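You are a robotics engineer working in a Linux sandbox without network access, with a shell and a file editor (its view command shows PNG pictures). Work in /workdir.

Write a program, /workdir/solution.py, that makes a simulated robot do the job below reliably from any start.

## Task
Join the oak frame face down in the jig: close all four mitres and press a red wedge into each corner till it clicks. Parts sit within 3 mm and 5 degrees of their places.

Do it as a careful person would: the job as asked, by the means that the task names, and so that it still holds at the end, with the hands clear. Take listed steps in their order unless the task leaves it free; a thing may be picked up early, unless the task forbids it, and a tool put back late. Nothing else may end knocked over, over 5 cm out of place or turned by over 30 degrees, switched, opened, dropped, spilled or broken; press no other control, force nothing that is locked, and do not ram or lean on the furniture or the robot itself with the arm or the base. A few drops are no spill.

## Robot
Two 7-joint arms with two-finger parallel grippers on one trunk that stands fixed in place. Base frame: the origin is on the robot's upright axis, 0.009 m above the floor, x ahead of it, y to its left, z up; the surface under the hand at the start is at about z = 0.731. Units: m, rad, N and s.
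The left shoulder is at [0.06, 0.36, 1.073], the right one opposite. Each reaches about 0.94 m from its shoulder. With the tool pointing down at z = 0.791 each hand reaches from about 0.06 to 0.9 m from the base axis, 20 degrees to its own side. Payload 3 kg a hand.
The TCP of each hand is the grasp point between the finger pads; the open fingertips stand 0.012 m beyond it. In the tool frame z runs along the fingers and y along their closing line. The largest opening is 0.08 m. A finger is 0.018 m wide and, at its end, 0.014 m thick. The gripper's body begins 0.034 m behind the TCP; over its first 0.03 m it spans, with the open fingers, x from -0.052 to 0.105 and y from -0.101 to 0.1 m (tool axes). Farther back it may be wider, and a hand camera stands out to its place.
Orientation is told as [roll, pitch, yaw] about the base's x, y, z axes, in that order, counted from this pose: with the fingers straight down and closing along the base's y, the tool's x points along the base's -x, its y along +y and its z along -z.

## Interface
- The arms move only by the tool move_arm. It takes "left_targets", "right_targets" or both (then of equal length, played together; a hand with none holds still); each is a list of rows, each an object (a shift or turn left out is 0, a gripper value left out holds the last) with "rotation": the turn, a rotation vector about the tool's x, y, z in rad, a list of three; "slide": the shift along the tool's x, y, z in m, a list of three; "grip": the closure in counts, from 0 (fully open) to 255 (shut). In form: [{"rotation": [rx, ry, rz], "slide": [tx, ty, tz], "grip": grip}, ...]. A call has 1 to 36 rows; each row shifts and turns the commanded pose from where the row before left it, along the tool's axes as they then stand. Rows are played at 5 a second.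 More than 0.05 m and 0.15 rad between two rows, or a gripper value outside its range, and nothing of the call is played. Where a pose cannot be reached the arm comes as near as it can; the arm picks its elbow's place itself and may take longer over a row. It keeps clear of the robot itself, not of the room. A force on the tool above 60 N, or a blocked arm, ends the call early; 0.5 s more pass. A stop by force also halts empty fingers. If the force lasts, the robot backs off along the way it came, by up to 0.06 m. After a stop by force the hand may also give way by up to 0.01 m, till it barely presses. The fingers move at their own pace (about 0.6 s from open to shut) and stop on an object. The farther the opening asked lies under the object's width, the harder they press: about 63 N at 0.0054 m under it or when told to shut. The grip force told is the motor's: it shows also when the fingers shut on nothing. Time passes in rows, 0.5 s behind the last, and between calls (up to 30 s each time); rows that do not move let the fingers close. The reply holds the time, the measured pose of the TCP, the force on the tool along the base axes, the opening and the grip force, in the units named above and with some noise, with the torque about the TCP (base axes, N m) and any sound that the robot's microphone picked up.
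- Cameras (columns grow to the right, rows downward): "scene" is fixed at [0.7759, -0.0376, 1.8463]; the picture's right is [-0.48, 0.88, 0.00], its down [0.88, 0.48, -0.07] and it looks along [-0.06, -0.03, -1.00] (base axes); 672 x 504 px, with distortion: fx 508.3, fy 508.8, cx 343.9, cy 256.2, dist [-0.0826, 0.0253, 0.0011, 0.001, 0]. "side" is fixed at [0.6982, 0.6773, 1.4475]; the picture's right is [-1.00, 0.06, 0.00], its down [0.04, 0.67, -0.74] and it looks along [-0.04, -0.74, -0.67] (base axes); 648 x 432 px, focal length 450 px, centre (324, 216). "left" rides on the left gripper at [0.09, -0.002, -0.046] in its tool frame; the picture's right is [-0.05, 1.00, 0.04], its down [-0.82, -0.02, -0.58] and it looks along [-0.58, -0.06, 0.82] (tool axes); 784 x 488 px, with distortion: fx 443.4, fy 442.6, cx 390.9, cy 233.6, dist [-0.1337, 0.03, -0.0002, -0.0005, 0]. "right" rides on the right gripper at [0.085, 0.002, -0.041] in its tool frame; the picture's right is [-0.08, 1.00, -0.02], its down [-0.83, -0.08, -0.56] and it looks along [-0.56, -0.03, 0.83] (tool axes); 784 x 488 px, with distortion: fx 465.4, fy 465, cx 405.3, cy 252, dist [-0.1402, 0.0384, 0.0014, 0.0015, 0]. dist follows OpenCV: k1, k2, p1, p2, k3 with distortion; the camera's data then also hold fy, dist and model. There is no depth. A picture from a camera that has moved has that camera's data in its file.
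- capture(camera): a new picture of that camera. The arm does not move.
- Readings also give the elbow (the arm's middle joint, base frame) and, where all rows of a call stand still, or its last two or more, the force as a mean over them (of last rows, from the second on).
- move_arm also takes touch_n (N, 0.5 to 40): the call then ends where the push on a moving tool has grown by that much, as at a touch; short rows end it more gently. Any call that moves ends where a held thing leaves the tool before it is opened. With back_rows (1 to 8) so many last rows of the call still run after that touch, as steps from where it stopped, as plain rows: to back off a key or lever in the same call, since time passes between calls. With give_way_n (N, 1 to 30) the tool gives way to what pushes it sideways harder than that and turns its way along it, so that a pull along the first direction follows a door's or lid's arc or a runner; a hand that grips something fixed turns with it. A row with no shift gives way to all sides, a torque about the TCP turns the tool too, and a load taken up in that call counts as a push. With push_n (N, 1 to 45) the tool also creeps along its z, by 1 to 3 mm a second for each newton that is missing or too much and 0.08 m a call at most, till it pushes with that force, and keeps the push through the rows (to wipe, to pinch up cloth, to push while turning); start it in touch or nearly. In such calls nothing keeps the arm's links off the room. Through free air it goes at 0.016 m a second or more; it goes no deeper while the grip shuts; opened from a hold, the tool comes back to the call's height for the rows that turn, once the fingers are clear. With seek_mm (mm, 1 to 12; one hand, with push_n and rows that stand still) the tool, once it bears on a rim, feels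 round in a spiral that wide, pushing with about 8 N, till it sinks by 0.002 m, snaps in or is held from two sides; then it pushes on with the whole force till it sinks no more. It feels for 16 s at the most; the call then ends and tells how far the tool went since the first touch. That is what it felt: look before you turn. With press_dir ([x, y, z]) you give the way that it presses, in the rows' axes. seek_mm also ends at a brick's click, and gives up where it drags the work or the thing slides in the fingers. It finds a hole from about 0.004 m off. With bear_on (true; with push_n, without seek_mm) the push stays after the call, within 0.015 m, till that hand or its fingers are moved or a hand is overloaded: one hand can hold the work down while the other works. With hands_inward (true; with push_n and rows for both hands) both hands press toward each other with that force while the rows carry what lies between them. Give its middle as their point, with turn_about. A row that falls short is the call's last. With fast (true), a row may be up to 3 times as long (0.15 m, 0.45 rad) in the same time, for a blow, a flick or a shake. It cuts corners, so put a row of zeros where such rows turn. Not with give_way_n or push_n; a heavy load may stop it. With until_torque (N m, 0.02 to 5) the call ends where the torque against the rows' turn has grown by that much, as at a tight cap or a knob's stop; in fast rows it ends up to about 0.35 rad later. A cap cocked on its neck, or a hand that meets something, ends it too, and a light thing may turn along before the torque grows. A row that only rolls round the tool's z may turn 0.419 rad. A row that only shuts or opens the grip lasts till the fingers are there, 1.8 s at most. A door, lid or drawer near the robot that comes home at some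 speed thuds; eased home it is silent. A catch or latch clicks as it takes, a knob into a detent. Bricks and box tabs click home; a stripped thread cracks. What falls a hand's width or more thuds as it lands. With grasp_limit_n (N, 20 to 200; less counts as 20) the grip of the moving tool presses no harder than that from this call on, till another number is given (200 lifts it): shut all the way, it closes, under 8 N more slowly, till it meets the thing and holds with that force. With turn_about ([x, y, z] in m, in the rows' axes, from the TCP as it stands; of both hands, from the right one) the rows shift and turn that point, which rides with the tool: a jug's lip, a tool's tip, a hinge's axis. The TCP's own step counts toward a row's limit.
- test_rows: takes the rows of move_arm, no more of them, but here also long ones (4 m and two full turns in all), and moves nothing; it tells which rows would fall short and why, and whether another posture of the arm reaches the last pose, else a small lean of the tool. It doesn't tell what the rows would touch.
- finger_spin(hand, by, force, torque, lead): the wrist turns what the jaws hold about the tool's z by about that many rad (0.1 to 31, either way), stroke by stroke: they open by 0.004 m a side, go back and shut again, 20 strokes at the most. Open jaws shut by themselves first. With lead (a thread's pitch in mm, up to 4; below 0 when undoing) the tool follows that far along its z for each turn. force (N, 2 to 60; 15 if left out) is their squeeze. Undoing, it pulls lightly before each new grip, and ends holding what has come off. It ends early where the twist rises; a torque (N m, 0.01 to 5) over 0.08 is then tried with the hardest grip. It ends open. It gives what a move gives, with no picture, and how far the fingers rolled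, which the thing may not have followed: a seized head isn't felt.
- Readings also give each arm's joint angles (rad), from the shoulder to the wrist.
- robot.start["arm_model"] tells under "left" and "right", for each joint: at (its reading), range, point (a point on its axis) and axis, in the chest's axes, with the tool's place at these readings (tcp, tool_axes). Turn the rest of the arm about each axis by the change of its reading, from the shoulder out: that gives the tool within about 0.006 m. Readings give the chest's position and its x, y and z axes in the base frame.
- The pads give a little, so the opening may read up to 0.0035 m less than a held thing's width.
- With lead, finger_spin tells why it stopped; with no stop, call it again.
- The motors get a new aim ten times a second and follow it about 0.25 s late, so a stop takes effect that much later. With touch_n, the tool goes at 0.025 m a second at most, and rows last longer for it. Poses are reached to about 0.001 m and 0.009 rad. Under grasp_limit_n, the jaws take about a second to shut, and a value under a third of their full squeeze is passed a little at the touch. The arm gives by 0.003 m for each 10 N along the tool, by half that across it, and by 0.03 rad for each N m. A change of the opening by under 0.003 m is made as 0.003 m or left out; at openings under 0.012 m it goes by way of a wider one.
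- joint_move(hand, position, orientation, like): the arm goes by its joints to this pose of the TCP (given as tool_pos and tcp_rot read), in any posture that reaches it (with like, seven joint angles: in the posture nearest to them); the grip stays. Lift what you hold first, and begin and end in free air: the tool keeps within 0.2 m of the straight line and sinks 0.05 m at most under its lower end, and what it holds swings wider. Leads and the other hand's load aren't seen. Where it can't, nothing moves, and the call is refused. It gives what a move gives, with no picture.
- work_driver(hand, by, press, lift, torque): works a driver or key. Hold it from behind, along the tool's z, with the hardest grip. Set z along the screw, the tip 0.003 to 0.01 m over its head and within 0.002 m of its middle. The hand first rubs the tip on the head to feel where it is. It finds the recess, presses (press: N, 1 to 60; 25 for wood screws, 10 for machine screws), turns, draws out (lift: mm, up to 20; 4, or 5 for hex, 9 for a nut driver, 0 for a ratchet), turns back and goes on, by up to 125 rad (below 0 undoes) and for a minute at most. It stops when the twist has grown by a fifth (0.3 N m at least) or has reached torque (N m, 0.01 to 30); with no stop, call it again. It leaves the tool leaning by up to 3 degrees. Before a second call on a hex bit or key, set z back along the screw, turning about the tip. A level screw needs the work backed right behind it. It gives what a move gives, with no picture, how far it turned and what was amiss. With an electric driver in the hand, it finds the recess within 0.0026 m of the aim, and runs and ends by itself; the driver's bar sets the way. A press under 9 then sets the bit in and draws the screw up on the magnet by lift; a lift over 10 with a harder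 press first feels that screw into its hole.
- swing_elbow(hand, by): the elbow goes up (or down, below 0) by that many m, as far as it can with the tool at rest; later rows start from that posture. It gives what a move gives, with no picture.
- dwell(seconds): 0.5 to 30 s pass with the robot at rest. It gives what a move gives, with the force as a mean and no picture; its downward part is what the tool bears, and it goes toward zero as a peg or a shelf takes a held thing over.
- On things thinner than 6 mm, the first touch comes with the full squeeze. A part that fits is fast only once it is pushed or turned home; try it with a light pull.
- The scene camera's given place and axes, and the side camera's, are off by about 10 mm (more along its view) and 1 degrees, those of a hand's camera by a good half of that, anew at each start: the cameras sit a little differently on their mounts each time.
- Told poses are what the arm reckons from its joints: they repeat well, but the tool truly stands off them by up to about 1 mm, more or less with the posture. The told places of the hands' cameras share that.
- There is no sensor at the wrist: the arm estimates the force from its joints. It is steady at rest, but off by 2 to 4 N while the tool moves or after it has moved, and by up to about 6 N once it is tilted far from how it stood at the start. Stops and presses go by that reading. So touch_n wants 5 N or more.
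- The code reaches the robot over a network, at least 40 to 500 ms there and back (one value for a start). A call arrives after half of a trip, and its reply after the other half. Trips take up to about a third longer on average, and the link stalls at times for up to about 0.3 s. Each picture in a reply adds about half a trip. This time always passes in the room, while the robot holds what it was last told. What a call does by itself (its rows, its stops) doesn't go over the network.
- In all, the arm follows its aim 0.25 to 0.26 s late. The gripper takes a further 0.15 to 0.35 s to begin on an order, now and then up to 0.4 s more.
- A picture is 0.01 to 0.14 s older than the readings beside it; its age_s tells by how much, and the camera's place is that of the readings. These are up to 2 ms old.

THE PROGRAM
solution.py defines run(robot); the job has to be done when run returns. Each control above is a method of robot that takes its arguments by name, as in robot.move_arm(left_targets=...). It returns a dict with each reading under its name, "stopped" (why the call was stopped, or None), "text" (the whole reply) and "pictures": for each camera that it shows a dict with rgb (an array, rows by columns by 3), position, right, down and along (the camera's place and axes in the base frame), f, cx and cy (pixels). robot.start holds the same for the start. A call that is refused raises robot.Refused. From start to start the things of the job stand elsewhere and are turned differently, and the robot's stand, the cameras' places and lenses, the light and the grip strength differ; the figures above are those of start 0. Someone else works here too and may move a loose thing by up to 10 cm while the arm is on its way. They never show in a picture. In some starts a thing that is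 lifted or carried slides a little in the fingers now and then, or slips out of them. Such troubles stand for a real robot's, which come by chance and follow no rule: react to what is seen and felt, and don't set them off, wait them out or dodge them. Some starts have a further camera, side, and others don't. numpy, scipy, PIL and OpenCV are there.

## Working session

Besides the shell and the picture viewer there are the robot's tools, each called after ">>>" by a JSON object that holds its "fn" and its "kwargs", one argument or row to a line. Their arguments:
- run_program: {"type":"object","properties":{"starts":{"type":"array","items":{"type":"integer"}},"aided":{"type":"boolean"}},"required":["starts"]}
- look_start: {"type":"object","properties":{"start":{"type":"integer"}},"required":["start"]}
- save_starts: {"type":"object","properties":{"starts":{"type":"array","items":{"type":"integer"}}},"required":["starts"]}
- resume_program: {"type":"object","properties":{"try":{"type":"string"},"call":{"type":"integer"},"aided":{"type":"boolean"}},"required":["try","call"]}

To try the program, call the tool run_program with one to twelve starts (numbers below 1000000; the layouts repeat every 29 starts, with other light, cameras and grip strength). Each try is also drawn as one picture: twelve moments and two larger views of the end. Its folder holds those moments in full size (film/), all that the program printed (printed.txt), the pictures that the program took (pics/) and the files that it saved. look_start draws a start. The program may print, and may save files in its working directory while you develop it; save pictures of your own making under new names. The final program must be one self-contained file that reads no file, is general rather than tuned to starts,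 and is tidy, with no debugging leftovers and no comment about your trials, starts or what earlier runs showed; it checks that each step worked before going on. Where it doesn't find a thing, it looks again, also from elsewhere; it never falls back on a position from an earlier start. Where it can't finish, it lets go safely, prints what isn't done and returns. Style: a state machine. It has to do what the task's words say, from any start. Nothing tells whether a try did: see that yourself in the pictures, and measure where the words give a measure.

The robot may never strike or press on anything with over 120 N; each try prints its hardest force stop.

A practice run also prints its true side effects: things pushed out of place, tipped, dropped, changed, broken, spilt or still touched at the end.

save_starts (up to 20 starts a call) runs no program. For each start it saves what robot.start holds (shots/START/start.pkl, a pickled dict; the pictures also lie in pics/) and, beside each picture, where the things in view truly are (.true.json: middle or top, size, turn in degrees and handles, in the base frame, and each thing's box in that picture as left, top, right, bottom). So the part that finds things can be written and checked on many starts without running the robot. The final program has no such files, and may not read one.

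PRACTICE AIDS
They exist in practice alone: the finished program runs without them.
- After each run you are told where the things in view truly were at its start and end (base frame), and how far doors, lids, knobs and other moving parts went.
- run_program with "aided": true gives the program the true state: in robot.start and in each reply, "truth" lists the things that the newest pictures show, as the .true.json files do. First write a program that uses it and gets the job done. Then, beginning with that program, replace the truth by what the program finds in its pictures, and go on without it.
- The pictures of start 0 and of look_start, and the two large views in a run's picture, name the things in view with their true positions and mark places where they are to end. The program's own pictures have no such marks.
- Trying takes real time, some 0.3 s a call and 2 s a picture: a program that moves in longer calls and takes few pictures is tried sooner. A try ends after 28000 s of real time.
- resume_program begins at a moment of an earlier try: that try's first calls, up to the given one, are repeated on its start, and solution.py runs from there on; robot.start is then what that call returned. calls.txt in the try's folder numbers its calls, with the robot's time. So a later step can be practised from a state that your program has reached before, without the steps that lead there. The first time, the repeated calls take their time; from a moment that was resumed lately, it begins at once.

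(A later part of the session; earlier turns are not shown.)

```bash
cd /workdir && wc -l src/*.py && cat src/10_geometry.py src/20_view.py
```

```text
  187 src/10_geometry.py
  164 src/20_view.py
  172 src/30_arm.py
   73 src/40_calibrate.py
  147 src/45_find.py
  311 src/50_plan.py
  550 src/60_job.py
 1604 total
"""Join the oak frame in its jig: lay in the four mitred sides, then press a wedge into each corner."""
import copy
import itertools
from dataclasses import dataclass
from functools import lru_cache

import cv2
import numpy as np
from scipy import ndimage
from scipy.optimize import least_squares
from scipy.spatial.transform import Rotation

MM = 0.001
X, Y, Z = np.eye(3)


# ---------------------------------------------------------------- geometry

def turn(vector):
    return Rotation.from_rotvec(vector).as_matrix()


def rotvec(matrix):
    return Rotation.from_matrix(matrix).as_rotvec()


def norm(vector):
    return np.linalg.norm(vector, axis=-1)


def unit(vector):
    return vector / np.maximum(norm(vector), 1e-12)[..., None]


def heading(vector):
    return np.arctan2(vector[1], vector[0])


def wrap(angle):
    return (angle + np.pi) % (2 * np.pi) - np.pi


def lattice(*axes):
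    return np.stack(np.meshgrid(*axes, indexing="ij"), -1).astype(float)


class Pose:
    """A place p and axes R. Poses chain with @; calling one maps points out of its frame."""

    def __init__(self, p=np.zeros(3), R=np.eye(3)):
        self.p, self.R = np.array(p, float), R

    def __matmul__(self, other):
        return Pose(self(other.p), self.R @ other.R)

    def __call__(self, points):
        return points @ self.R.T + self.p

    def local(self, points):
        return (points - self.p) @ self.R

    def inverse(self):
        return Pose(-self.p @ self.R, self.R.T)

    def moved(self, shift, spin=np.zeros(3)):
        return Pose(self.p + shift, turn(spin) @ self.R)

    def differs(self, other, distance=0.1 * MM, angle=0.001):
        return norm(self.p - other.p) > distance or norm(rotvec(self.R.T @ other.R)) > angle


class Shape:
    """A solid made of upright prisms on one floor, given in mm at nominal size."""

    CELL = 0.2 * MM

    def __init__(self, name, floor, prisms, spacing):
        self.name, self.floor = name, floor * MM
        self.prisms = [(np.array(outline, float) * MM, top * MM) for outline, top in prisms]
        self.corners = np.array([[*xy, z] for outline, top in self.prisms
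                                 for xy in outline for z in (self.floor, top)])
        self.half = abs(self.corners).max(0)
        self.origin = -self.half[:2] - MM
        self.tops = np.full(np.ceil(-2 * self.origin / self.CELL).astype(int), -1, np.float32)
        for outline, top in self.prisms:
            cells = np.round((outline - self.origin)[:, ::-1] / self.CELL * 16).astype(np.int32)
            cv2.fillPoly(self.tops, [cells], top, shift=4)
        self.points, self.tangents, self.outward = self.sample_edges(spacing * MM)

    def holds(self, points):
        cells = np.round((points[..., :2] - self.origin) / self.CELL).astype(int)
        cells = np.clip(cells, 0, np.array(self.tops.shape) - 1)
        return (points[..., 2] > self.floor) & (points[..., 2] < self.tops[cells[..., 0], cells[..., 1]])

    def sample_edges(self, spacing):
        """Points on the convex edges, with the edge's direction and the way out of the solid."""
        points, tangents = [], []
        for outline, top in self.prisms:
            for a, b in zip(outline, np.roll(outline, -1, 0)):
                for start, end in np.array([[[*a, top], [*b, top]], [[*a, self.floor], [*b, self.floor]],
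                                            [[*a, self.floor], [*a, top]]]):
                    length = norm(end - start)
                    count = max(2, round(min(length / spacing, 2.5 * np.sqrt(length / spacing))))
                    points += [start + (end - start) * (k + 1) / (count + 1) for k in range(count)]
                    tangents += [unit(end - start)] * count
        points, tangents = np.array(points), np.array(tangents)
        across = unit(np.cross(tangents, [0.3, 0.5, 0.8]))
        angles = np.linspace(0, 2 * np.pi, 24, endpoint=False)[:, None, None]
        ring = np.cos(angles) * across + np.sin(angles) * np.cross(tangents, across)
        inside = self.holds(points + MM * ring)
        convex = (inside.mean(0) < 0.4) & inside.any(0)
        return points[convex], tangents[convex], -unit((ring * inside[..., None]).sum(0))[convex]


class Rim(Shape):
    """The mouth of a hole: of its edges only the upper ones are looked for."""

    def sample_edges(self, spacing):
        edges = super().sample_edges(spacing)
        return [part[edges[0][:, 2] == 0] for part in edges]


def rectangle(x0, x1, y0, y1):
    return [(x0, y0), (x1, y0), (x1, y1), (x0, y1)]


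def mirrored(outline):
    return list(outline) + [(-x, y) for x, y in reversed(outline)]


def side_shape(name, length):
    """A side face down: x along it, its outer face at -y, the rabbet at +y, a pocket in each mitre."""
    end = length / 2
    mouth, along, inward = np.array([end - 15, -3]), unit(np.array([-1, 1])), unit(np.array([-1, -1]))
    pocket = [mouth + a * along + b * inward for a, b in ((-4.25, 0), (-6.7, 10.2), (6.7, 10.2), (4.25, 0))]
    tip, heel = (end, -18), (end - 36, 18)
    return Shape(name, -11, [(mirrored([tip, heel]), -2.7), (mirrored([tip, *pocket, (end - 29, 11)]), 11)], 2.5)


def jig_shape():
    """The plate with two bars at each corner; the origin is in the plate's upper face."""
    bars = [(np.array(bar) * signs, 12) for signs in itertools.product((1, -1), repeat=2)
            for bar in (rectangle(65, 122.3, 87.3, 97.3), rectangle(112.3, 122.3, 45.3, 85.4))]
    return Shape("jig", -14, [(rectangle(-130, 130, -105, 105), -1)] + bars, 6)


def bow_tie(length, end, waist):
    return [(length, -end), (length, end), (0, waist), (-length, end), (-length, -end), (0, -waist)]


LONG, SHORT, JIG = side_shape("long side", 220), side_shape("short side", 170), jig_shape()
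WEDGE = Shape("wedge", -6.4, [(bow_tie(10, 6.35, 4.1), 6.4)], 2)
POCKET = Rim("pocket", -2, [(bow_tie(10.2, 6.7, 4.25), 0)], 1.5)


class Thing:
    """A shape at a pose and a scale; support is the share of its edges that the views confirmed."""

    def __init__(self, shape, pose, scale, support=0.0, views=()):
        self.shape, self.pose, self.scale, self.support, self.views = shape, pose, scale, support, views

    def at(self, pose):
        return Thing(self.shape, pose, self.scale, self.support, self.views)

    def place(self, points):
        return self.pose(points * self.scale)

    def holds(self, points):
        return self.shape.holds(self.pose.local(points) / self.scale)

    @property
    def half(self):
        return self.shape.half * self.scale

    @property
    def corners(self):
        return self.place(self.shape.corners)

    @property
    def edges(self):
        return self.place(self.shape.points)

    @property
    def foot(self):
        return self.corners[:, 2].min()


# ---------------------------------------------------------------- pictures

def warmth(colour):
    return np.log((colour[..., 0] + 8) / (colour[..., 2] + 8))


def redness(colour):
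    return np.log((colour[..., 0] + 8) / (colour[..., 1:].max(-1) + 8))


class View:
    """A picture with its lens and the camera's pose: as told, and as corrected."""

    def __init__(self, picture, arm=None):
        self.arm = arm
        self.rgb = np.asarray(picture["rgb"], np.float32)
        self.size = np.array(self.rgb.shape[1::-1])
        axes = np.column_stack([picture[key] for key in ("right", "down", "along")])
        self.told = Pose(picture["position"], turn(rotvec(axes)))
        self.pose = self.told @ arm.correction if arm else self.told
        self.focal = np.array([picture["f"], picture.get("fy", picture["f"])])
        self.centre = np.array([picture["cx"], picture["cy"]])
        self.dist = np.array(picture.get("dist", np.zeros(5)), float)
        self.open = np.ones(self.rgb.shape[:2], np.uint8)

    def within(self, frame):
        """The same view, told in the axes of a frame."""
        view = copy.copy(self)
        view.pose = frame.inverse() @ self.pose
        return view

    def distort(self, xy):
        k1, k2, p1, p2, k3 = self.dist
        x, y = xy[..., 0], xy[..., 1]
        r = np.minimum(x * x + y * y, 2.0)
        gain = 1 + r * (k1 + r * (k2 + r * k3))
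        return np.stack([x * gain + 2 * p1 * x * y + p2 * (r + 2 * x * x),
                         y * gain + 2 * p2 * x * y + p1 * (r + 2 * y * y)], -1)

    def project(self, points):
        q = self.pose.local(points)
        xy = np.clip(q[..., :2] / np.maximum(q[..., 2:], 1e-6), -4, 4)
        return self.distort(xy) * self.focal + self.centre

    def rays(self, pixels):
        """Directions in the camera's own axes."""
        target = (np.asarray(pixels, float) - self.centre) / self.focal
        xy = target.copy()
        for _ in range(15):
            xy += target - self.distort(xy)
        return np.concatenate([xy, np.ones_like(xy[..., :1])], -1)

    def hit(self, pixels, height):
        ray = self.rays(pixels) @ self.pose.R.T
        return self.pose.p + ray * (height - self.pose.p[2]) / np.minimum(ray[..., 2:], -1e-3)

    def shows(self, pixels, margin=3):
        cells = np.clip(np.round(pixels), 0, self.size - 1).astype(int)
        framed = ((pixels >= margin) & (pixels < self.size - 1 - margin)).all(-1)
        return framed & (self.open[cells[..., 1], cells[..., 0]] > 0)

    def cover(self, points):
        """Rule out the part of the picture that a convex body hides."""
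        cv2.fillConvexPoly(self.open, cv2.convexHull(self.project(points).astype(np.int32)), 0)

    def sample(self, pixels, image=None):
        return cv2.remap(self.rgb if image is None else image, pixels.astype(np.float32), None,
                         cv2.INTER_CUBIC, borderMode=cv2.BORDER_REPLICATE)

    def from_above(self, points):
        """The colours at a lattice of points, and which of them are in the picture."""
        pixels = self.project(points)
        return np.maximum(self.sample(pixels), 0), self.shows(pixels)


class Edges:
    """Colour steps in the pictures, searched across those edges of a thing that should be in sight."""

    STEP = 0.5

    def __init__(self, thing, views, reach, others=()):
        self.offsets = np.arange(-reach, reach + 0.1, self.STEP)
        scans = [self.scan(thing, view, others) for view in views]
        self.slopes, contrast = (np.concatenate(part) for part in zip(*scans))
        before, here, after = contrast[:, :-2], contrast[:, 1:-1], contrast[:, 2:]
        peak = (here > before) & (here >= after)
        shift = (after - before) / np.maximum(2 * (2 * here - before - after), 1e-9)
        self.places = self.offsets[1:-1] + self.STEP * shift * peak
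        self.weights = peak * here ** 2 / (here ** 2 + 0.06 ** 2)

    def scan(self, thing, view, others):
        points = thing.edges
        pixels = view.project(points)
        sight = points + thing.shape.outward @ thing.pose.R.T * 0.3 * MM
        sight = sight + np.geomspace(0.7 * MM, 0.06, 20)[:, None, None] * unit(view.pose.p - points)
        seen = view.shows(pixels)
        for body in (thing, *others):
            seen &= ~body.holds(sight).any(0)
        if not seen.any():
            return np.zeros((0, 7)), np.zeros((0, len(self.offsets)))
        points, pixels = points[seen], pixels[seen]
        motion = np.stack([view.project(points + 1e-4 * axis) - pixels for axis in (X, Y, Z)], -1) / 1e-4
        along = unit(np.einsum("nij,nj->ni", motion, thing.shape.tangents[seen] @ thing.pose.R.T))
        across = along[:, ::-1] * [1, -1]
        slope, lever = np.einsum("nij,ni->nj", motion, across), points - thing.pose.p
        line = pixels[:, None] + self.offsets[:, None] * across[:, None]
        colour = np.mean([view.sample(line + k * along[:, None]) for k in (-1.2, 0, 1.2)], 0)
        step = ndimage.gaussian_filter1d(colour, 1.2, 1, order=1, mode="nearest") / self.STEP
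        step /= ndimage.gaussian_filter1d(colour, 12, 1, mode="nearest") + 25
        light = step.mean(-1)
        contrast = np.sqrt(light ** 2 + 4 * step.var(-1)) * view.shows(line, 0)
        return np.column_stack([slope, np.cross(lever, slope), (slope * lever).sum(1)]), contrast

    def nearness(self, shifts, blur):
        return self.weights * np.exp(-0.5 * ((self.places - shifts[:, None]) / blur) ** 2)

    def support(self, change=np.zeros(7), blur=0.9):
        return self.nearness(self.slopes @ change, blur).max(1).sum() / (len(self.slopes) + 8)

    def best_changes(self, spread, count):
        """Of many trial changes of pose, those that lay the most edges on colour steps."""
        table = np.stack([self.nearness(np.full(len(self.slopes), at), 1.8).max(1) for at in self.offsets], 1)
        trials = np.random.default_rng(0).normal(size=(1500, 7)) * spread
        cells = np.round((trials @ self.slopes.T - self.offsets[0]) / self.STEP).astype(int)
        scores = table[np.arange(len(table)), np.clip(cells, 0, table.shape[1] - 1)].sum(1)
        return trials[np.argsort(-scores)[:count]]

    def settle(self, change, spread, drift, blurs):
        """Draw the edges onto the steps near them; spread weighs against leaving the first guess."""
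        scaled = self.slopes * spread
        for blur in blurs:
            near = self.nearness(self.slopes @ change, blur) ** 2
            total = near.sum(1) + 1e-9
            weight = total / (total + 0.15) / blur ** 2
            target = (near * self.places).sum(1) / total + self.slopes @ drift
            normal = scaled.T @ (scaled * weight[:, None]) + np.eye(7)
            change = np.linalg.solve(normal, scaled.T @ (weight * target)) * spread - drift
        return change


def spread(level, height, tilt, yaw, scale=0.0):
    """How far a guess may be off: along x, y, z in mm, about them in degrees, and in scale."""
    return np.array([level * MM, level * MM, height * MM, *np.radians([tilt, tilt, yaw]), scale])


def fit(thing, views, doubt, others=(), search=True):
    """The thing moved so that its edges lie on those in the pictures."""
    drift = np.zeros(7)
    zoom = max(view.focal[0] / norm(view.pose.p - thing.pose.p) for view in views)
    wide = int(np.clip(2.5 * zoom * (norm(doubt[:3]) + doubt[5] * thing.half[0]), 6, 50))
    for reach in ((wide, 6, 5, 4) if search else (6, 5, 4)):
        edges = Edges(thing, views, reach, others)
        if len(edges.slopes) < 12:
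            return Thing(thing.shape, thing.pose, thing.scale)
        starts = [np.zeros(7), *(edges.best_changes(doubt, 6) if search else ())]
        blurs = np.geomspace(3.5 if search else reach / 2.5, 1.1, 10)
        change = max((edges.settle(start, doubt, drift, blurs) for start in starts), key=edges.support)
        drift += change
        thing = Thing(thing.shape, thing.pose.moved(change[:3], change[3:6]), thing.scale * (1 + change[6]),
                      edges.support(change), views)
        search = False
    return thing
```

```bash
cd /workdir && cat src/30_arm.py src/40_calibrate.py src/45_find.py
```

```text
# ---------------------------------------------------------------- arms

DOWN = np.diag([-1.0, 1.0, -1.0])
OPEN = 0.08
TIP = 0.012
GIVE = np.array([0.35, 0.35, 0.48]) * MM  # how far an arm yields to a newton


class Setback(Exception):
    """A step did not work; the state machine looks again and decides how to go on."""


def attitude(yaw, lean=np.zeros(3)):
    """Tool axes with the fingers down, turned by yaw, then leaning about a level axis."""
    return turn(lean) @ turn(Z * yaw) @ DOWN


def yaw_and_lean(R):
    axis = np.cross(R[:, 2], Z)
    lean = unit(axis) * np.arctan2(norm(axis), -R[2, 2])
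    return heading((turn(-lean) @ R @ DOWN)[:, 0]), lean


def box(x, y, z):
    return lattice(x, y, z).reshape(-1, 3)


class Arm:
    """One arm with its gripper and its camera. aim is the pose that it was last told to take."""

    UPPER, FORE, WRIST, HAND = 0.327, 0.393, 0.088, 0.207

    def __init__(self, robot, name):
        self.robot, self.name, self.reply = robot, name, robot.start
        self.model = {key: np.array(value, float) for key, value in robot.start["arm_model"][name].items()}
        self.chest = Pose(robot.start["chest position"], np.transpose(robot.start["chest axes"]))
        self.shoulder = self.chest(self.model["point"][0])
        self.side = np.sign(self.shoulder[1])
        self.rest = Pose(self.shoulder + [0.3, 0, 0.13], attitude(0))
        self.aim = self.tool
        self.mount = self.tool.inverse() @ View(robot.start["pictures"][name]).told
        self.correction, self.wood = Pose(), None
        self.clicks = 0

    def reading(self, key):
        return np.array(self.reply[f"{self.name}_{key}"], float)

    @property
    def tool(self):
        return Pose(self.reading("tool_pos"), Rotation.from_euler("xyz", self.reading("tcp_rot")).as_matrix() @ DOWN)

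    @property
    def gap(self):
        return float(self.reading("finger_gap"))

    @property
    def force(self):
        return self.reading("contact_force")

    def posture(self, pose):
        """For a tool pose: the wrist's distance from the shoulder, its bend, and its roll from mid-range."""
        axis = pose.R[:, 2]
        line = pose.p - self.HAND * axis - self.shoulder
        ahead = unit(line - axis * (line @ axis))
        line = line - self.WRIST * ahead
        stretch = norm(line)
        cosine = (stretch ** 2 + self.FORE ** 2 - self.UPPER ** 2) / (2 * stretch * self.FORE)
        droop = 0.21 + np.arccos(min(1.0, cosine))
        forearm = np.cos(droop) * unit(line) - np.sin(droop) * unit(Z - line * line[2] / stretch ** 2)
        return stretch, forearm @ ahead, wrap(heading(-forearm @ pose.R) + self.side * np.pi / 4)

    def leeway(self, pose):
        """How much farther out the wrist may go; near the shoulder, little, so that the arm stays within the robot's width."""
        ahead, out, up = pose(-Z * self.HAND) - self.shoulder
        return 0.06 + 2 * max(0, ahead - 0.6 * up - 0.42) - self.side * out

    def slack(self, pose, least_bend=0.25):
        """The room that the arm has to spare at a tool pose; below 0 it is out of reach or out of its lane."""
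        stretch, bend, roll = self.posture(pose)
        hand, wrist = self.side * pose.p[1], self.side * pose(-Z * self.HAND)[1]
        lane = min(max(hand, abs(self.shoulder[1])) + 0.05 - wrist, min(hand, wrist) + 0.2, self.leeway(pose))
        return min(0.712 - stretch, stretch - 0.3, (bend - least_bend) / 4, (2.55 - abs(roll)) / 4, lane)

    def chain(self, angles):
        """The tool's pose and the elbow's place at these joint angles."""
        model, links = self.model, [self.chest]
        for point, R in zip(model["point"], turn(model["axis"] * (angles - model["at"])[:, None])):
            links.append(links[-1] @ Pose(point - R @ point, R))
        return links[-1] @ Pose(model["tcp"], model["tool_axes"].T), links[3](model["point"][3])

    def joints(self, pose):
        """Joint angles for a tool pose, with the elbow up and no farther out than the shoulder."""
        def misfit(angles):
            tool, elbow = self.chain(angles)
            outboard = np.maximum(0, self.side * np.array([elbow[1] - self.shoulder[1], angles[0] / 4]) + 0.01)
            return [*300 * (tool.p - pose.p), *50 * (tool.R - pose.R).ravel(), *40 * outboard, 0.4 * angles[2]]

        low, high = self.model["range"].T
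        roll = (low[6] + high[6]) / 2 + self.side * self.posture(pose)[2]
        guess = np.clip([0.2, 0.3, 0, 2, 0, 1, roll], low + 0.1, high - 0.1)
        return least_squares(misfit, guess, bounds=(low + 0.05, high - 0.02), ftol=1e-4, max_nfev=80).x

    def path(self, goal, step, swing, start=None):
        """Poses on the straight way to a goal, turning the way round that the wrist allows."""
        start = start or self.aim
        (yaw, lean), (end_yaw, end_lean) = yaw_and_lean(start.R), yaw_and_lean(goal.R)
        bearing = heading(goal.p - self.shoulder) - heading(start.p - self.shoulder)
        rough = self.posture(goal)[2] - self.posture(start)[2] + bearing
        spin = rough + wrap(end_yaw - yaw - rough)
        count = int(max(norm(goal.p - start.p) / step, (abs(spin) + 2 * norm(end_lean - lean)) / swing)) + 1
        return [Pose(start.p + t * (goal.p - start.p), attitude(yaw + t * spin, lean + t * (end_lean - lean)))
                for t in np.arange(1, count + 1) / count]

    def note(self, reply, aim):
        """Take in the reply to a move. False if the move ended early."""
        self.reply = reply
        self.clicks += any(sound in str(reply.get("heard")) for sound in ("snap", "click"))
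        whole = not reply["stopped"] and not any("out of reach" in key for key in reply)
        self.aim = aim if whole else self.tool
        return whole

    def stage(self, goal):
        """The next pose on the way to a goal and its joint angles, so near that the elbow does not swing out."""
        now = self.reading("joint angles")
        for step in (0.2, 0.1, 0.05, 0.025):
            pose, *later = self.path(goal, step, 1.6)
            pose = pose.moved(Y * self.side * min(0, self.leeway(pose))) if later else pose
            angles = self.joints(pose)
            out = [self.side * self.chain(now + t * (angles - now))[1][1] for t in np.linspace(0, 1, 5)]
            if max(out) < max(out[0], out[-1], abs(self.shoulder[1])) + 8 * MM:
                break
        return pose, angles

    def travel(self, goal):
        """Go to a pose through free air, by the joints."""
        while self.aim.differs(goal):
            pose, angles = self.stage(goal)
            reply = self.robot.joint_move(hand=self.name, position=pose.p.tolist(), like=angles.tolist(),
                                          orientation=Rotation.from_matrix(pose.R @ DOWN).as_euler("xyz").tolist())
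            if not self.note(reply, pose):
                raise Setback(f"the {self.name} arm stopped on its way")

    def move(self, *goals, step=0.02, gap=None, rest=0, **options):
        """Go straight through nearby goals, then stand still for rest rows. False if it ended early."""
        poses = [self.aim]
        for goal in goals:
            poses += self.path(goal, step, 0.14, poses[-1])
        poses += poses[-1:] * rest
        rows = [{"rotation": rotvec(a.R.T @ b.R).tolist(), "slide": a.local(b.p).tolist()}
                for a, b in zip(poses, poses[1:])]
        if gap is not None:
            rows[0]["grip"] = int(np.clip(round(255 * (1 - gap / OPEN)), 0, 255))
        return all(self.note(self.robot.move_arm(**{f"{self.name}_targets": rows[k:k + 36]}, **options), poses[-1])
                   for k in range(0, len(rows), 36))

    def grip(self, gap):
        self.move(gap=gap, rest=3)

    def look(self):
        self.move(rest=1)
        view = View(self.robot.capture(camera=self.name)["pictures"][self.name], self)
        for side in (1, -1):
            span = side * (self.gap / 2 - 2 * MM), side * (self.gap / 2 + 0.028)
            view.cover(self.tool(box((-0.013, 0.013), span, (-0.03, TIP + 2 * MM))))
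        return view

    def viewpoint(self, target, distance, yaw, tilt):
        """The tool pose that has a target in the middle of the picture; tilt turns the camera downward."""
        R = attitude(yaw) @ turn(Y * tilt)
        return Pose(target - R @ self.mount(Z * distance), R)


# ---------------------------------------------------------------- camera mount

def grain(view, points, margin, wood):
    """The table's grain as seen from above, and where a whole patch of it is in the picture."""
    colour, seen = view.from_above(points)
    seen &= cv2.blur(warmth(colour), (5, 5)) > wood
    light = np.log(colour.sum(-1) + 24)
    seen = cv2.erode(seen.astype(np.uint8), np.ones((margin, margin), np.uint8), borderValue=0)
    return cv2.GaussianBlur(light, (0, 0), 1.0) - cv2.GaussianBlur(light, (0, 0), 4), seen


def peak_offset(scores):
    """Where a clear, rounded peak lies, counted from the middle of the scores; else None."""
    i, j = np.unravel_index(scores.argmax(), scores.shape)
    if scores[i, j] < 0.7 or min(i, j) < 1 or max(i, j) > len(scores) - 2:
        return None
    q = scores[i - 1:i + 2, j - 1:j + 2].astype(float)
    skew = (q[0, 2] + q[2, 0] - q[0, 0] - q[2, 2]) / 4
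    curve = np.array([[2 * q[1, 1] - q[0, 1] - q[2, 1], skew], [skew, 2 * q[1, 1] - q[1, 0] - q[1, 2]]])
    if np.linalg.eigvalsh(curve)[0] < 0.015:
        return None
    fine = np.linalg.solve(curve, [q[2, 1] - q[0, 1], q[1, 2] - q[1, 0]]) / 2
    return fine + (i, j) - len(scores) // 2 if abs(fine).max() < 1 else None


def shared_spots(views, middle, wood, search, cell=0.7 * MM, half=14):
    """Spots on the table that two views show, as rows of: view, view, pixel, pixel."""
    points = middle + lattice(*[np.arange(-350, 350) * cell] * 2, [0])[:, :, 0]
    grains = [grain(view, points, 2 * half + 9, wood) for view in views]
    wide, rows = half + search, []
    inner = np.pad(np.ones((len(points) - 2 * wide,) * 2, np.uint8), wide)
    for a, b in itertools.combinations(range(len(views)), 2):
        (first, seen), (second, also_seen) = grains[a], grains[b]
        spots = cv2.goodFeaturesToTrack(first, 40, 0.01, half, mask=seen & also_seen & inner, blockSize=5)
        for j, i in () if spots is None else spots[:, 0].astype(int):
            offset = peak_offset(cv2.matchTemplate(second[i - wide:i + wide + 1, j - wide:j + wide + 1],
                                                   first[i - half:i + half + 1, j - half:j + half + 1],
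                                                   cv2.TM_CCOEFF_NORMED))
            if offset is not None:
                twin = points[i, j] + np.append(offset, 0) * cell
                rows.append([a, b, *views[a].project(points[i, j]), *views[b].project(twin)])
    return np.array(rows)


def calibrate(views, middle):
    """From views of the table: the correction of the camera's mount, the least warmth of wood, the table's height."""
    places, axes = np.array([view.told.p for view in views]), np.array([view.told.R for view in views])

    def on_table(x, index, rays):
        start = (places + axes @ x[:3])[index]
        rays = np.einsum("nij,nj->ni", (axes @ turn(x[3:6]))[index], rays)
        return (start + rays * (x[6] - start[:, 2:]) / rays[:, 2:])[:, :2]

    def misfit(x, first, second):
        return (on_table(x, *first) - on_table(x, *second)).ravel()

    wood = np.percentile([warmth(view.rgb[::4, ::4]) for view in views], 70) - 0.21
    x = np.append(np.zeros(6), middle[2])
    for search, tolerance in ((45, 2 * MM), (5, 0.4 * MM)):
        spots = shared_spots(views, np.append(middle[:2], x[6]), wood, search)
        if len(spots) < 40:
            raise Setback("too little of the table's grain is in sight")
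        pairs = [(spots[:, k].astype(int), views[0].rays(spots[:, 2 + 2 * k:4 + 2 * k])) for k in (0, 1)]
        x = least_squares(misfit, x, loss="cauchy", f_scale=tolerance, x_scale=0.01, args=pairs).x
        correction = Pose(x[:3], turn(x[3:6]))
        for view in views:
            view.pose = view.told @ correction
    log("calib", len(spots), wood, x * 1000, np.median(abs(misfit(x, *pairs))) * 1000)  # DEV
    if np.median(abs(misfit(x, *pairs))) > 0.5 * MM:
        raise Setback("the views of the table do not agree")
    return correction, wood, x[6]


# ---------------------------------------------------------------- finding things

def edge_maps(view, points, pool):
    """For eight edge directions, how clear an edge lies near each point of a lattice, thinned by pool."""
    colour, seen = view.from_above(points)
    smooth = cv2.GaussianBlur(colour, (0, 0), 0.8)
    down, across = np.gradient(smooth, axis=(0, 1)) / (cv2.blur(colour, (11, 11)) + 25)
    steps = np.array([norm(across * np.cos(a) - down * np.sin(a)) for a in np.arange(8) * np.pi / 8], np.float32)
    steps = np.maximum(steps - 0.7 * np.roll(steps, 4, 0), 0) ** 2 * seen
    return [cv2.blur(cv2.dilate(step / (step + 0.1 ** 2), np.ones((pool + 1,) * 2)), (pool,) * 2)[::pool, ::pool]
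            for step in steps]


def outlines(shapes, scales, view, foot, cell, count):
    """Guesses at things that lie flat at the height foot, from their outlines in one view."""
    frame = view.hit(lattice((0, view.size[0]), (0, view.size[1])).reshape(-1, 2), foot)
    low, high = np.clip([frame.min(0)[:2], frame.max(0)[:2]], (0.2, -0.8), (1.15, 0.8))
    top = shapes[0].corners[:, 2].max()
    level = foot + (top - shapes[0].floor) * np.mean(scales)
    points = lattice(np.arange(low[0], high[0], cell), np.arange(low[1], high[1], cell), [level])[:, :, 0]
    maps, points = [np.pad(m, 70) for m in edge_maps(view, points, 3)], points[::3, ::3]
    rows, columns = points.shape[:2]
    guesses = []
    for shape in shapes:
        upper = (shape.points[:, 2] > -2 * MM) & (abs(shape.tangents[:, 2]) < 0.1)
        trials = list(itertools.product(scales, np.radians(np.arange(0, 180 if shape is JIG else 360, 2.5))))
        scores = np.zeros((len(trials), rows, columns), np.float32)
        for score, (scale, yaw) in zip(scores, trials):
            cells = np.round(shape.points[upper] @ turn(Z * yaw).T * scale / (3 * cell)).astype(int) + 70
            ways = np.round((heading(shape.tangents[upper].T) + yaw) * 8 / np.pi).astype(int) % 8
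            for (i, j, _), way in zip(cells, ways):
                score += maps[way][i:i + rows, j:j + columns]
        best = scores.max(0) / upper.sum()
        peaks = np.argwhere((best == cv2.dilate(best, np.ones((7, 7)))) & (best > 0.3))
        for i, j in sorted(peaks, key=lambda peak: -best[tuple(peak)])[:count]:
            scale, yaw = trials[scores[:, i, j].argmax()]
            middle = np.append(points[i, j, :2], foot - shape.floor * scale)
            guesses.append(Thing(shape, Pose(middle, turn(Z * yaw)), scale, best[i, j]))
    return guesses


def best(things):
    return max(things, key=lambda thing: thing.support, default=None)


def overlap(first, second):
    return any(a.holds(b.place(b.shape.points * 0.7)).mean() > 0.1 for a, b in ((first, second), (second, first)))


def find_jig(views, table, cell):
    """The jig standing on a table of that height, or None."""
    jig = best(outlines((JIG,), (0.94, 0.97, 1, 1.035, 1.07), views[0], table, cell, 3))
    log("jig guess", jig and desc(jig))  # DEV
    if jig is None or jig.support < 0.5:
        return None
    for _ in range(3):
        jig = fit(jig, views, spread(3, 0.01, 0.01, 1.5, 0.02))
        jig = jig.at(jig.pose.moved(Z * (table - jig.foot)))
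    return fit(jig, views, spread(1, 2, 0.05, 0.5, 0.01), search=False) if len(views) > 1 else jig


def is_oak(side):
    """Whether the pictures confirm a side by its edges and by the colour of its upper face."""
    face = side.place(lattice(np.linspace(-0.6, 0.6, 15), (-0.7, -0.2, 0.3), [1])[:, :, 0] * side.shape.half)
    votes = [(warmth(colour) > view.arm.wood)[seen] for view in side.views for colour, seen in [view.from_above(face)]]
    return side.support > 0.35 and sum(map(np.sum, votes)) > 0.8 * sum(map(len, votes))


def fit_side(guess, views):
    """A side fitted to the views. It is taken to lie flat unless a tilt fits clearly better."""
    tilted = fit(guess, views, spread(2, 5, 2.5, 1.5))
    level = Pose(tilted.pose.p, turn(Z * heading(tilted.pose.R[:, 0])))
    flat = fit(tilted.at(level), views, spread(1, 2, 0.01, 0.5), search=False)
    return tilted if tilted.support > flat.support + 0.06 else flat


def find_sides(views, foot, scale):
    """The sides that lie at about that height, best confirmed first."""
    sides = []
    fits = [fit_side(guess, views) for guess in outlines((LONG, SHORT), [scale], views[0], foot, MM, 4)]
    for side in sorted(filter(is_oak, fits), key=lambda side: -side.support):
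        if not any(overlap(side, other) for other in sides):
            sides.append(side)
    return sides


def red_blobs(view, height):
    """The outlines, in pixels, of red patches of a wedge's size at that height; the reddest first."""
    red = cv2.GaussianBlur(redness(view.rgb), (0, 0), 0.7) * view.open
    span = np.ones((int(0.035 * view.focal[0] / max(view.pose.p[2] - height, 0.05)),) * 2)
    labels, _ = ndimage.label((red > 0.42) & (cv2.morphologyEx(red, cv2.MORPH_TOPHAT, span) > 0.3))
    blobs = {}
    for label in np.flatnonzero(np.bincount(labels.ravel()) > 8)[1:]:
        peak = np.percentile(red[labels == label], 90)
        patch = (labels == label) & (red > 0.6 * peak)
        outline = max(cv2.findContours(patch.astype(np.uint8), cv2.RETR_EXTERNAL, cv2.CHAIN_APPROX_NONE)[0], key=len)
        area = cv2.contourArea(view.hit(outline[:, 0], height)[:, :2].astype(np.float32) / MM)
        if peak > 0.55 and 70 < area < 1100 and view.shows(outline[:, 0]).all():
            blobs[peak] = outline[:, 0].astype(float)
    return [blobs[peak] for peak in sorted(blobs, reverse=True)]


def middle_of(outline):
    return np.array(cv2.minAreaRect(outline.astype(np.float32))[0])


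def is_red(wedge, views):
    """Whether a view shows both halves of a wedge as one red patch."""
    halves = wedge.place(np.outer((0.5, -0.5), X) * WEDGE.half) + Z * wedge.half[2]
    return any(all(cv2.pointPolygonTest(blob.astype(np.float32), tuple(pixel), False) > 0 for pixel in view.project(halves))
               for view in views for blob in red_blobs(view, halves[0, 2]))


def wedges_in(side):
    """The wedges that stick in the open mitres of a side."""
    poses = [Pose([end * (side.half[0] - 15 * MM * side.scale), -3 * MM * side.scale, 3.7 * MM * side.scale],
                  turn(Z * end * np.pi / 4)) for end in (1, -1)]
    wedges = [Thing(WEDGE, side.pose @ pose, side.scale, side.support, side.views) for pose in poses]
    return [wedge for wedge in wedges if is_red(wedge, side.views)]


def find_wedge(views, spot, scale):
    """The wedge nearest to a spot, however it lies, from its silhouettes in two close views; or None."""
    blobs = [min(red_blobs(view, spot[2]), key=lambda blob: norm(middle_of(blob) - view.project(spot)), default=None)
             for view in views]
    if any(blob is None for blob in blobs):
        return None
    middle = least_squares(lambda p: np.ravel([view.project(p) - middle_of(blob) for view, blob in zip(views, blobs)]),
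                           spot, x_scale=MM).x
    ways = turn(np.outer(np.arange(12) * np.pi / 12, Z))[:, 0, :2].T

    def fits(trials, count, tilt):
        corners = middle + scale * WEDGE.corners @ trials.transpose(0, 2, 1)
        misfit = sum(norm(np.ptp(view.project(corners) @ ways, axis=1) - np.ptp(blob @ ways, axis=0))
                     for view, blob in zip(views, blobs))
        return [fit(Thing(WEDGE, Pose(middle, R @ turn(X * roll)), scale), views, spread(0.5, 1.5, tilt, 3))
                for R in trials[np.argsort(misfit)[:count]] for roll in (0, np.pi / 2)]

    yaws = turn(np.outer(np.radians(np.arange(0, 180, 6)), Z))
    flat = best(fits(yaws, 2, 0.01) + fits(yaws @ turn(Y * np.pi / 2), 2, 0.01))
    tilted = best(fits(Rotation.random(4000, random_state=0).as_matrix(), 12, 6))
    log("wedge", flat.support, tilted.support)  # DEV
    leaning = abs(tilted.pose.R[2]).max() < np.cos(0.15) and tilted.support > flat.support + 0.05
    wedge = tilted if leaning else flat
    return wedge if wedge.support > 0.42 else None
```

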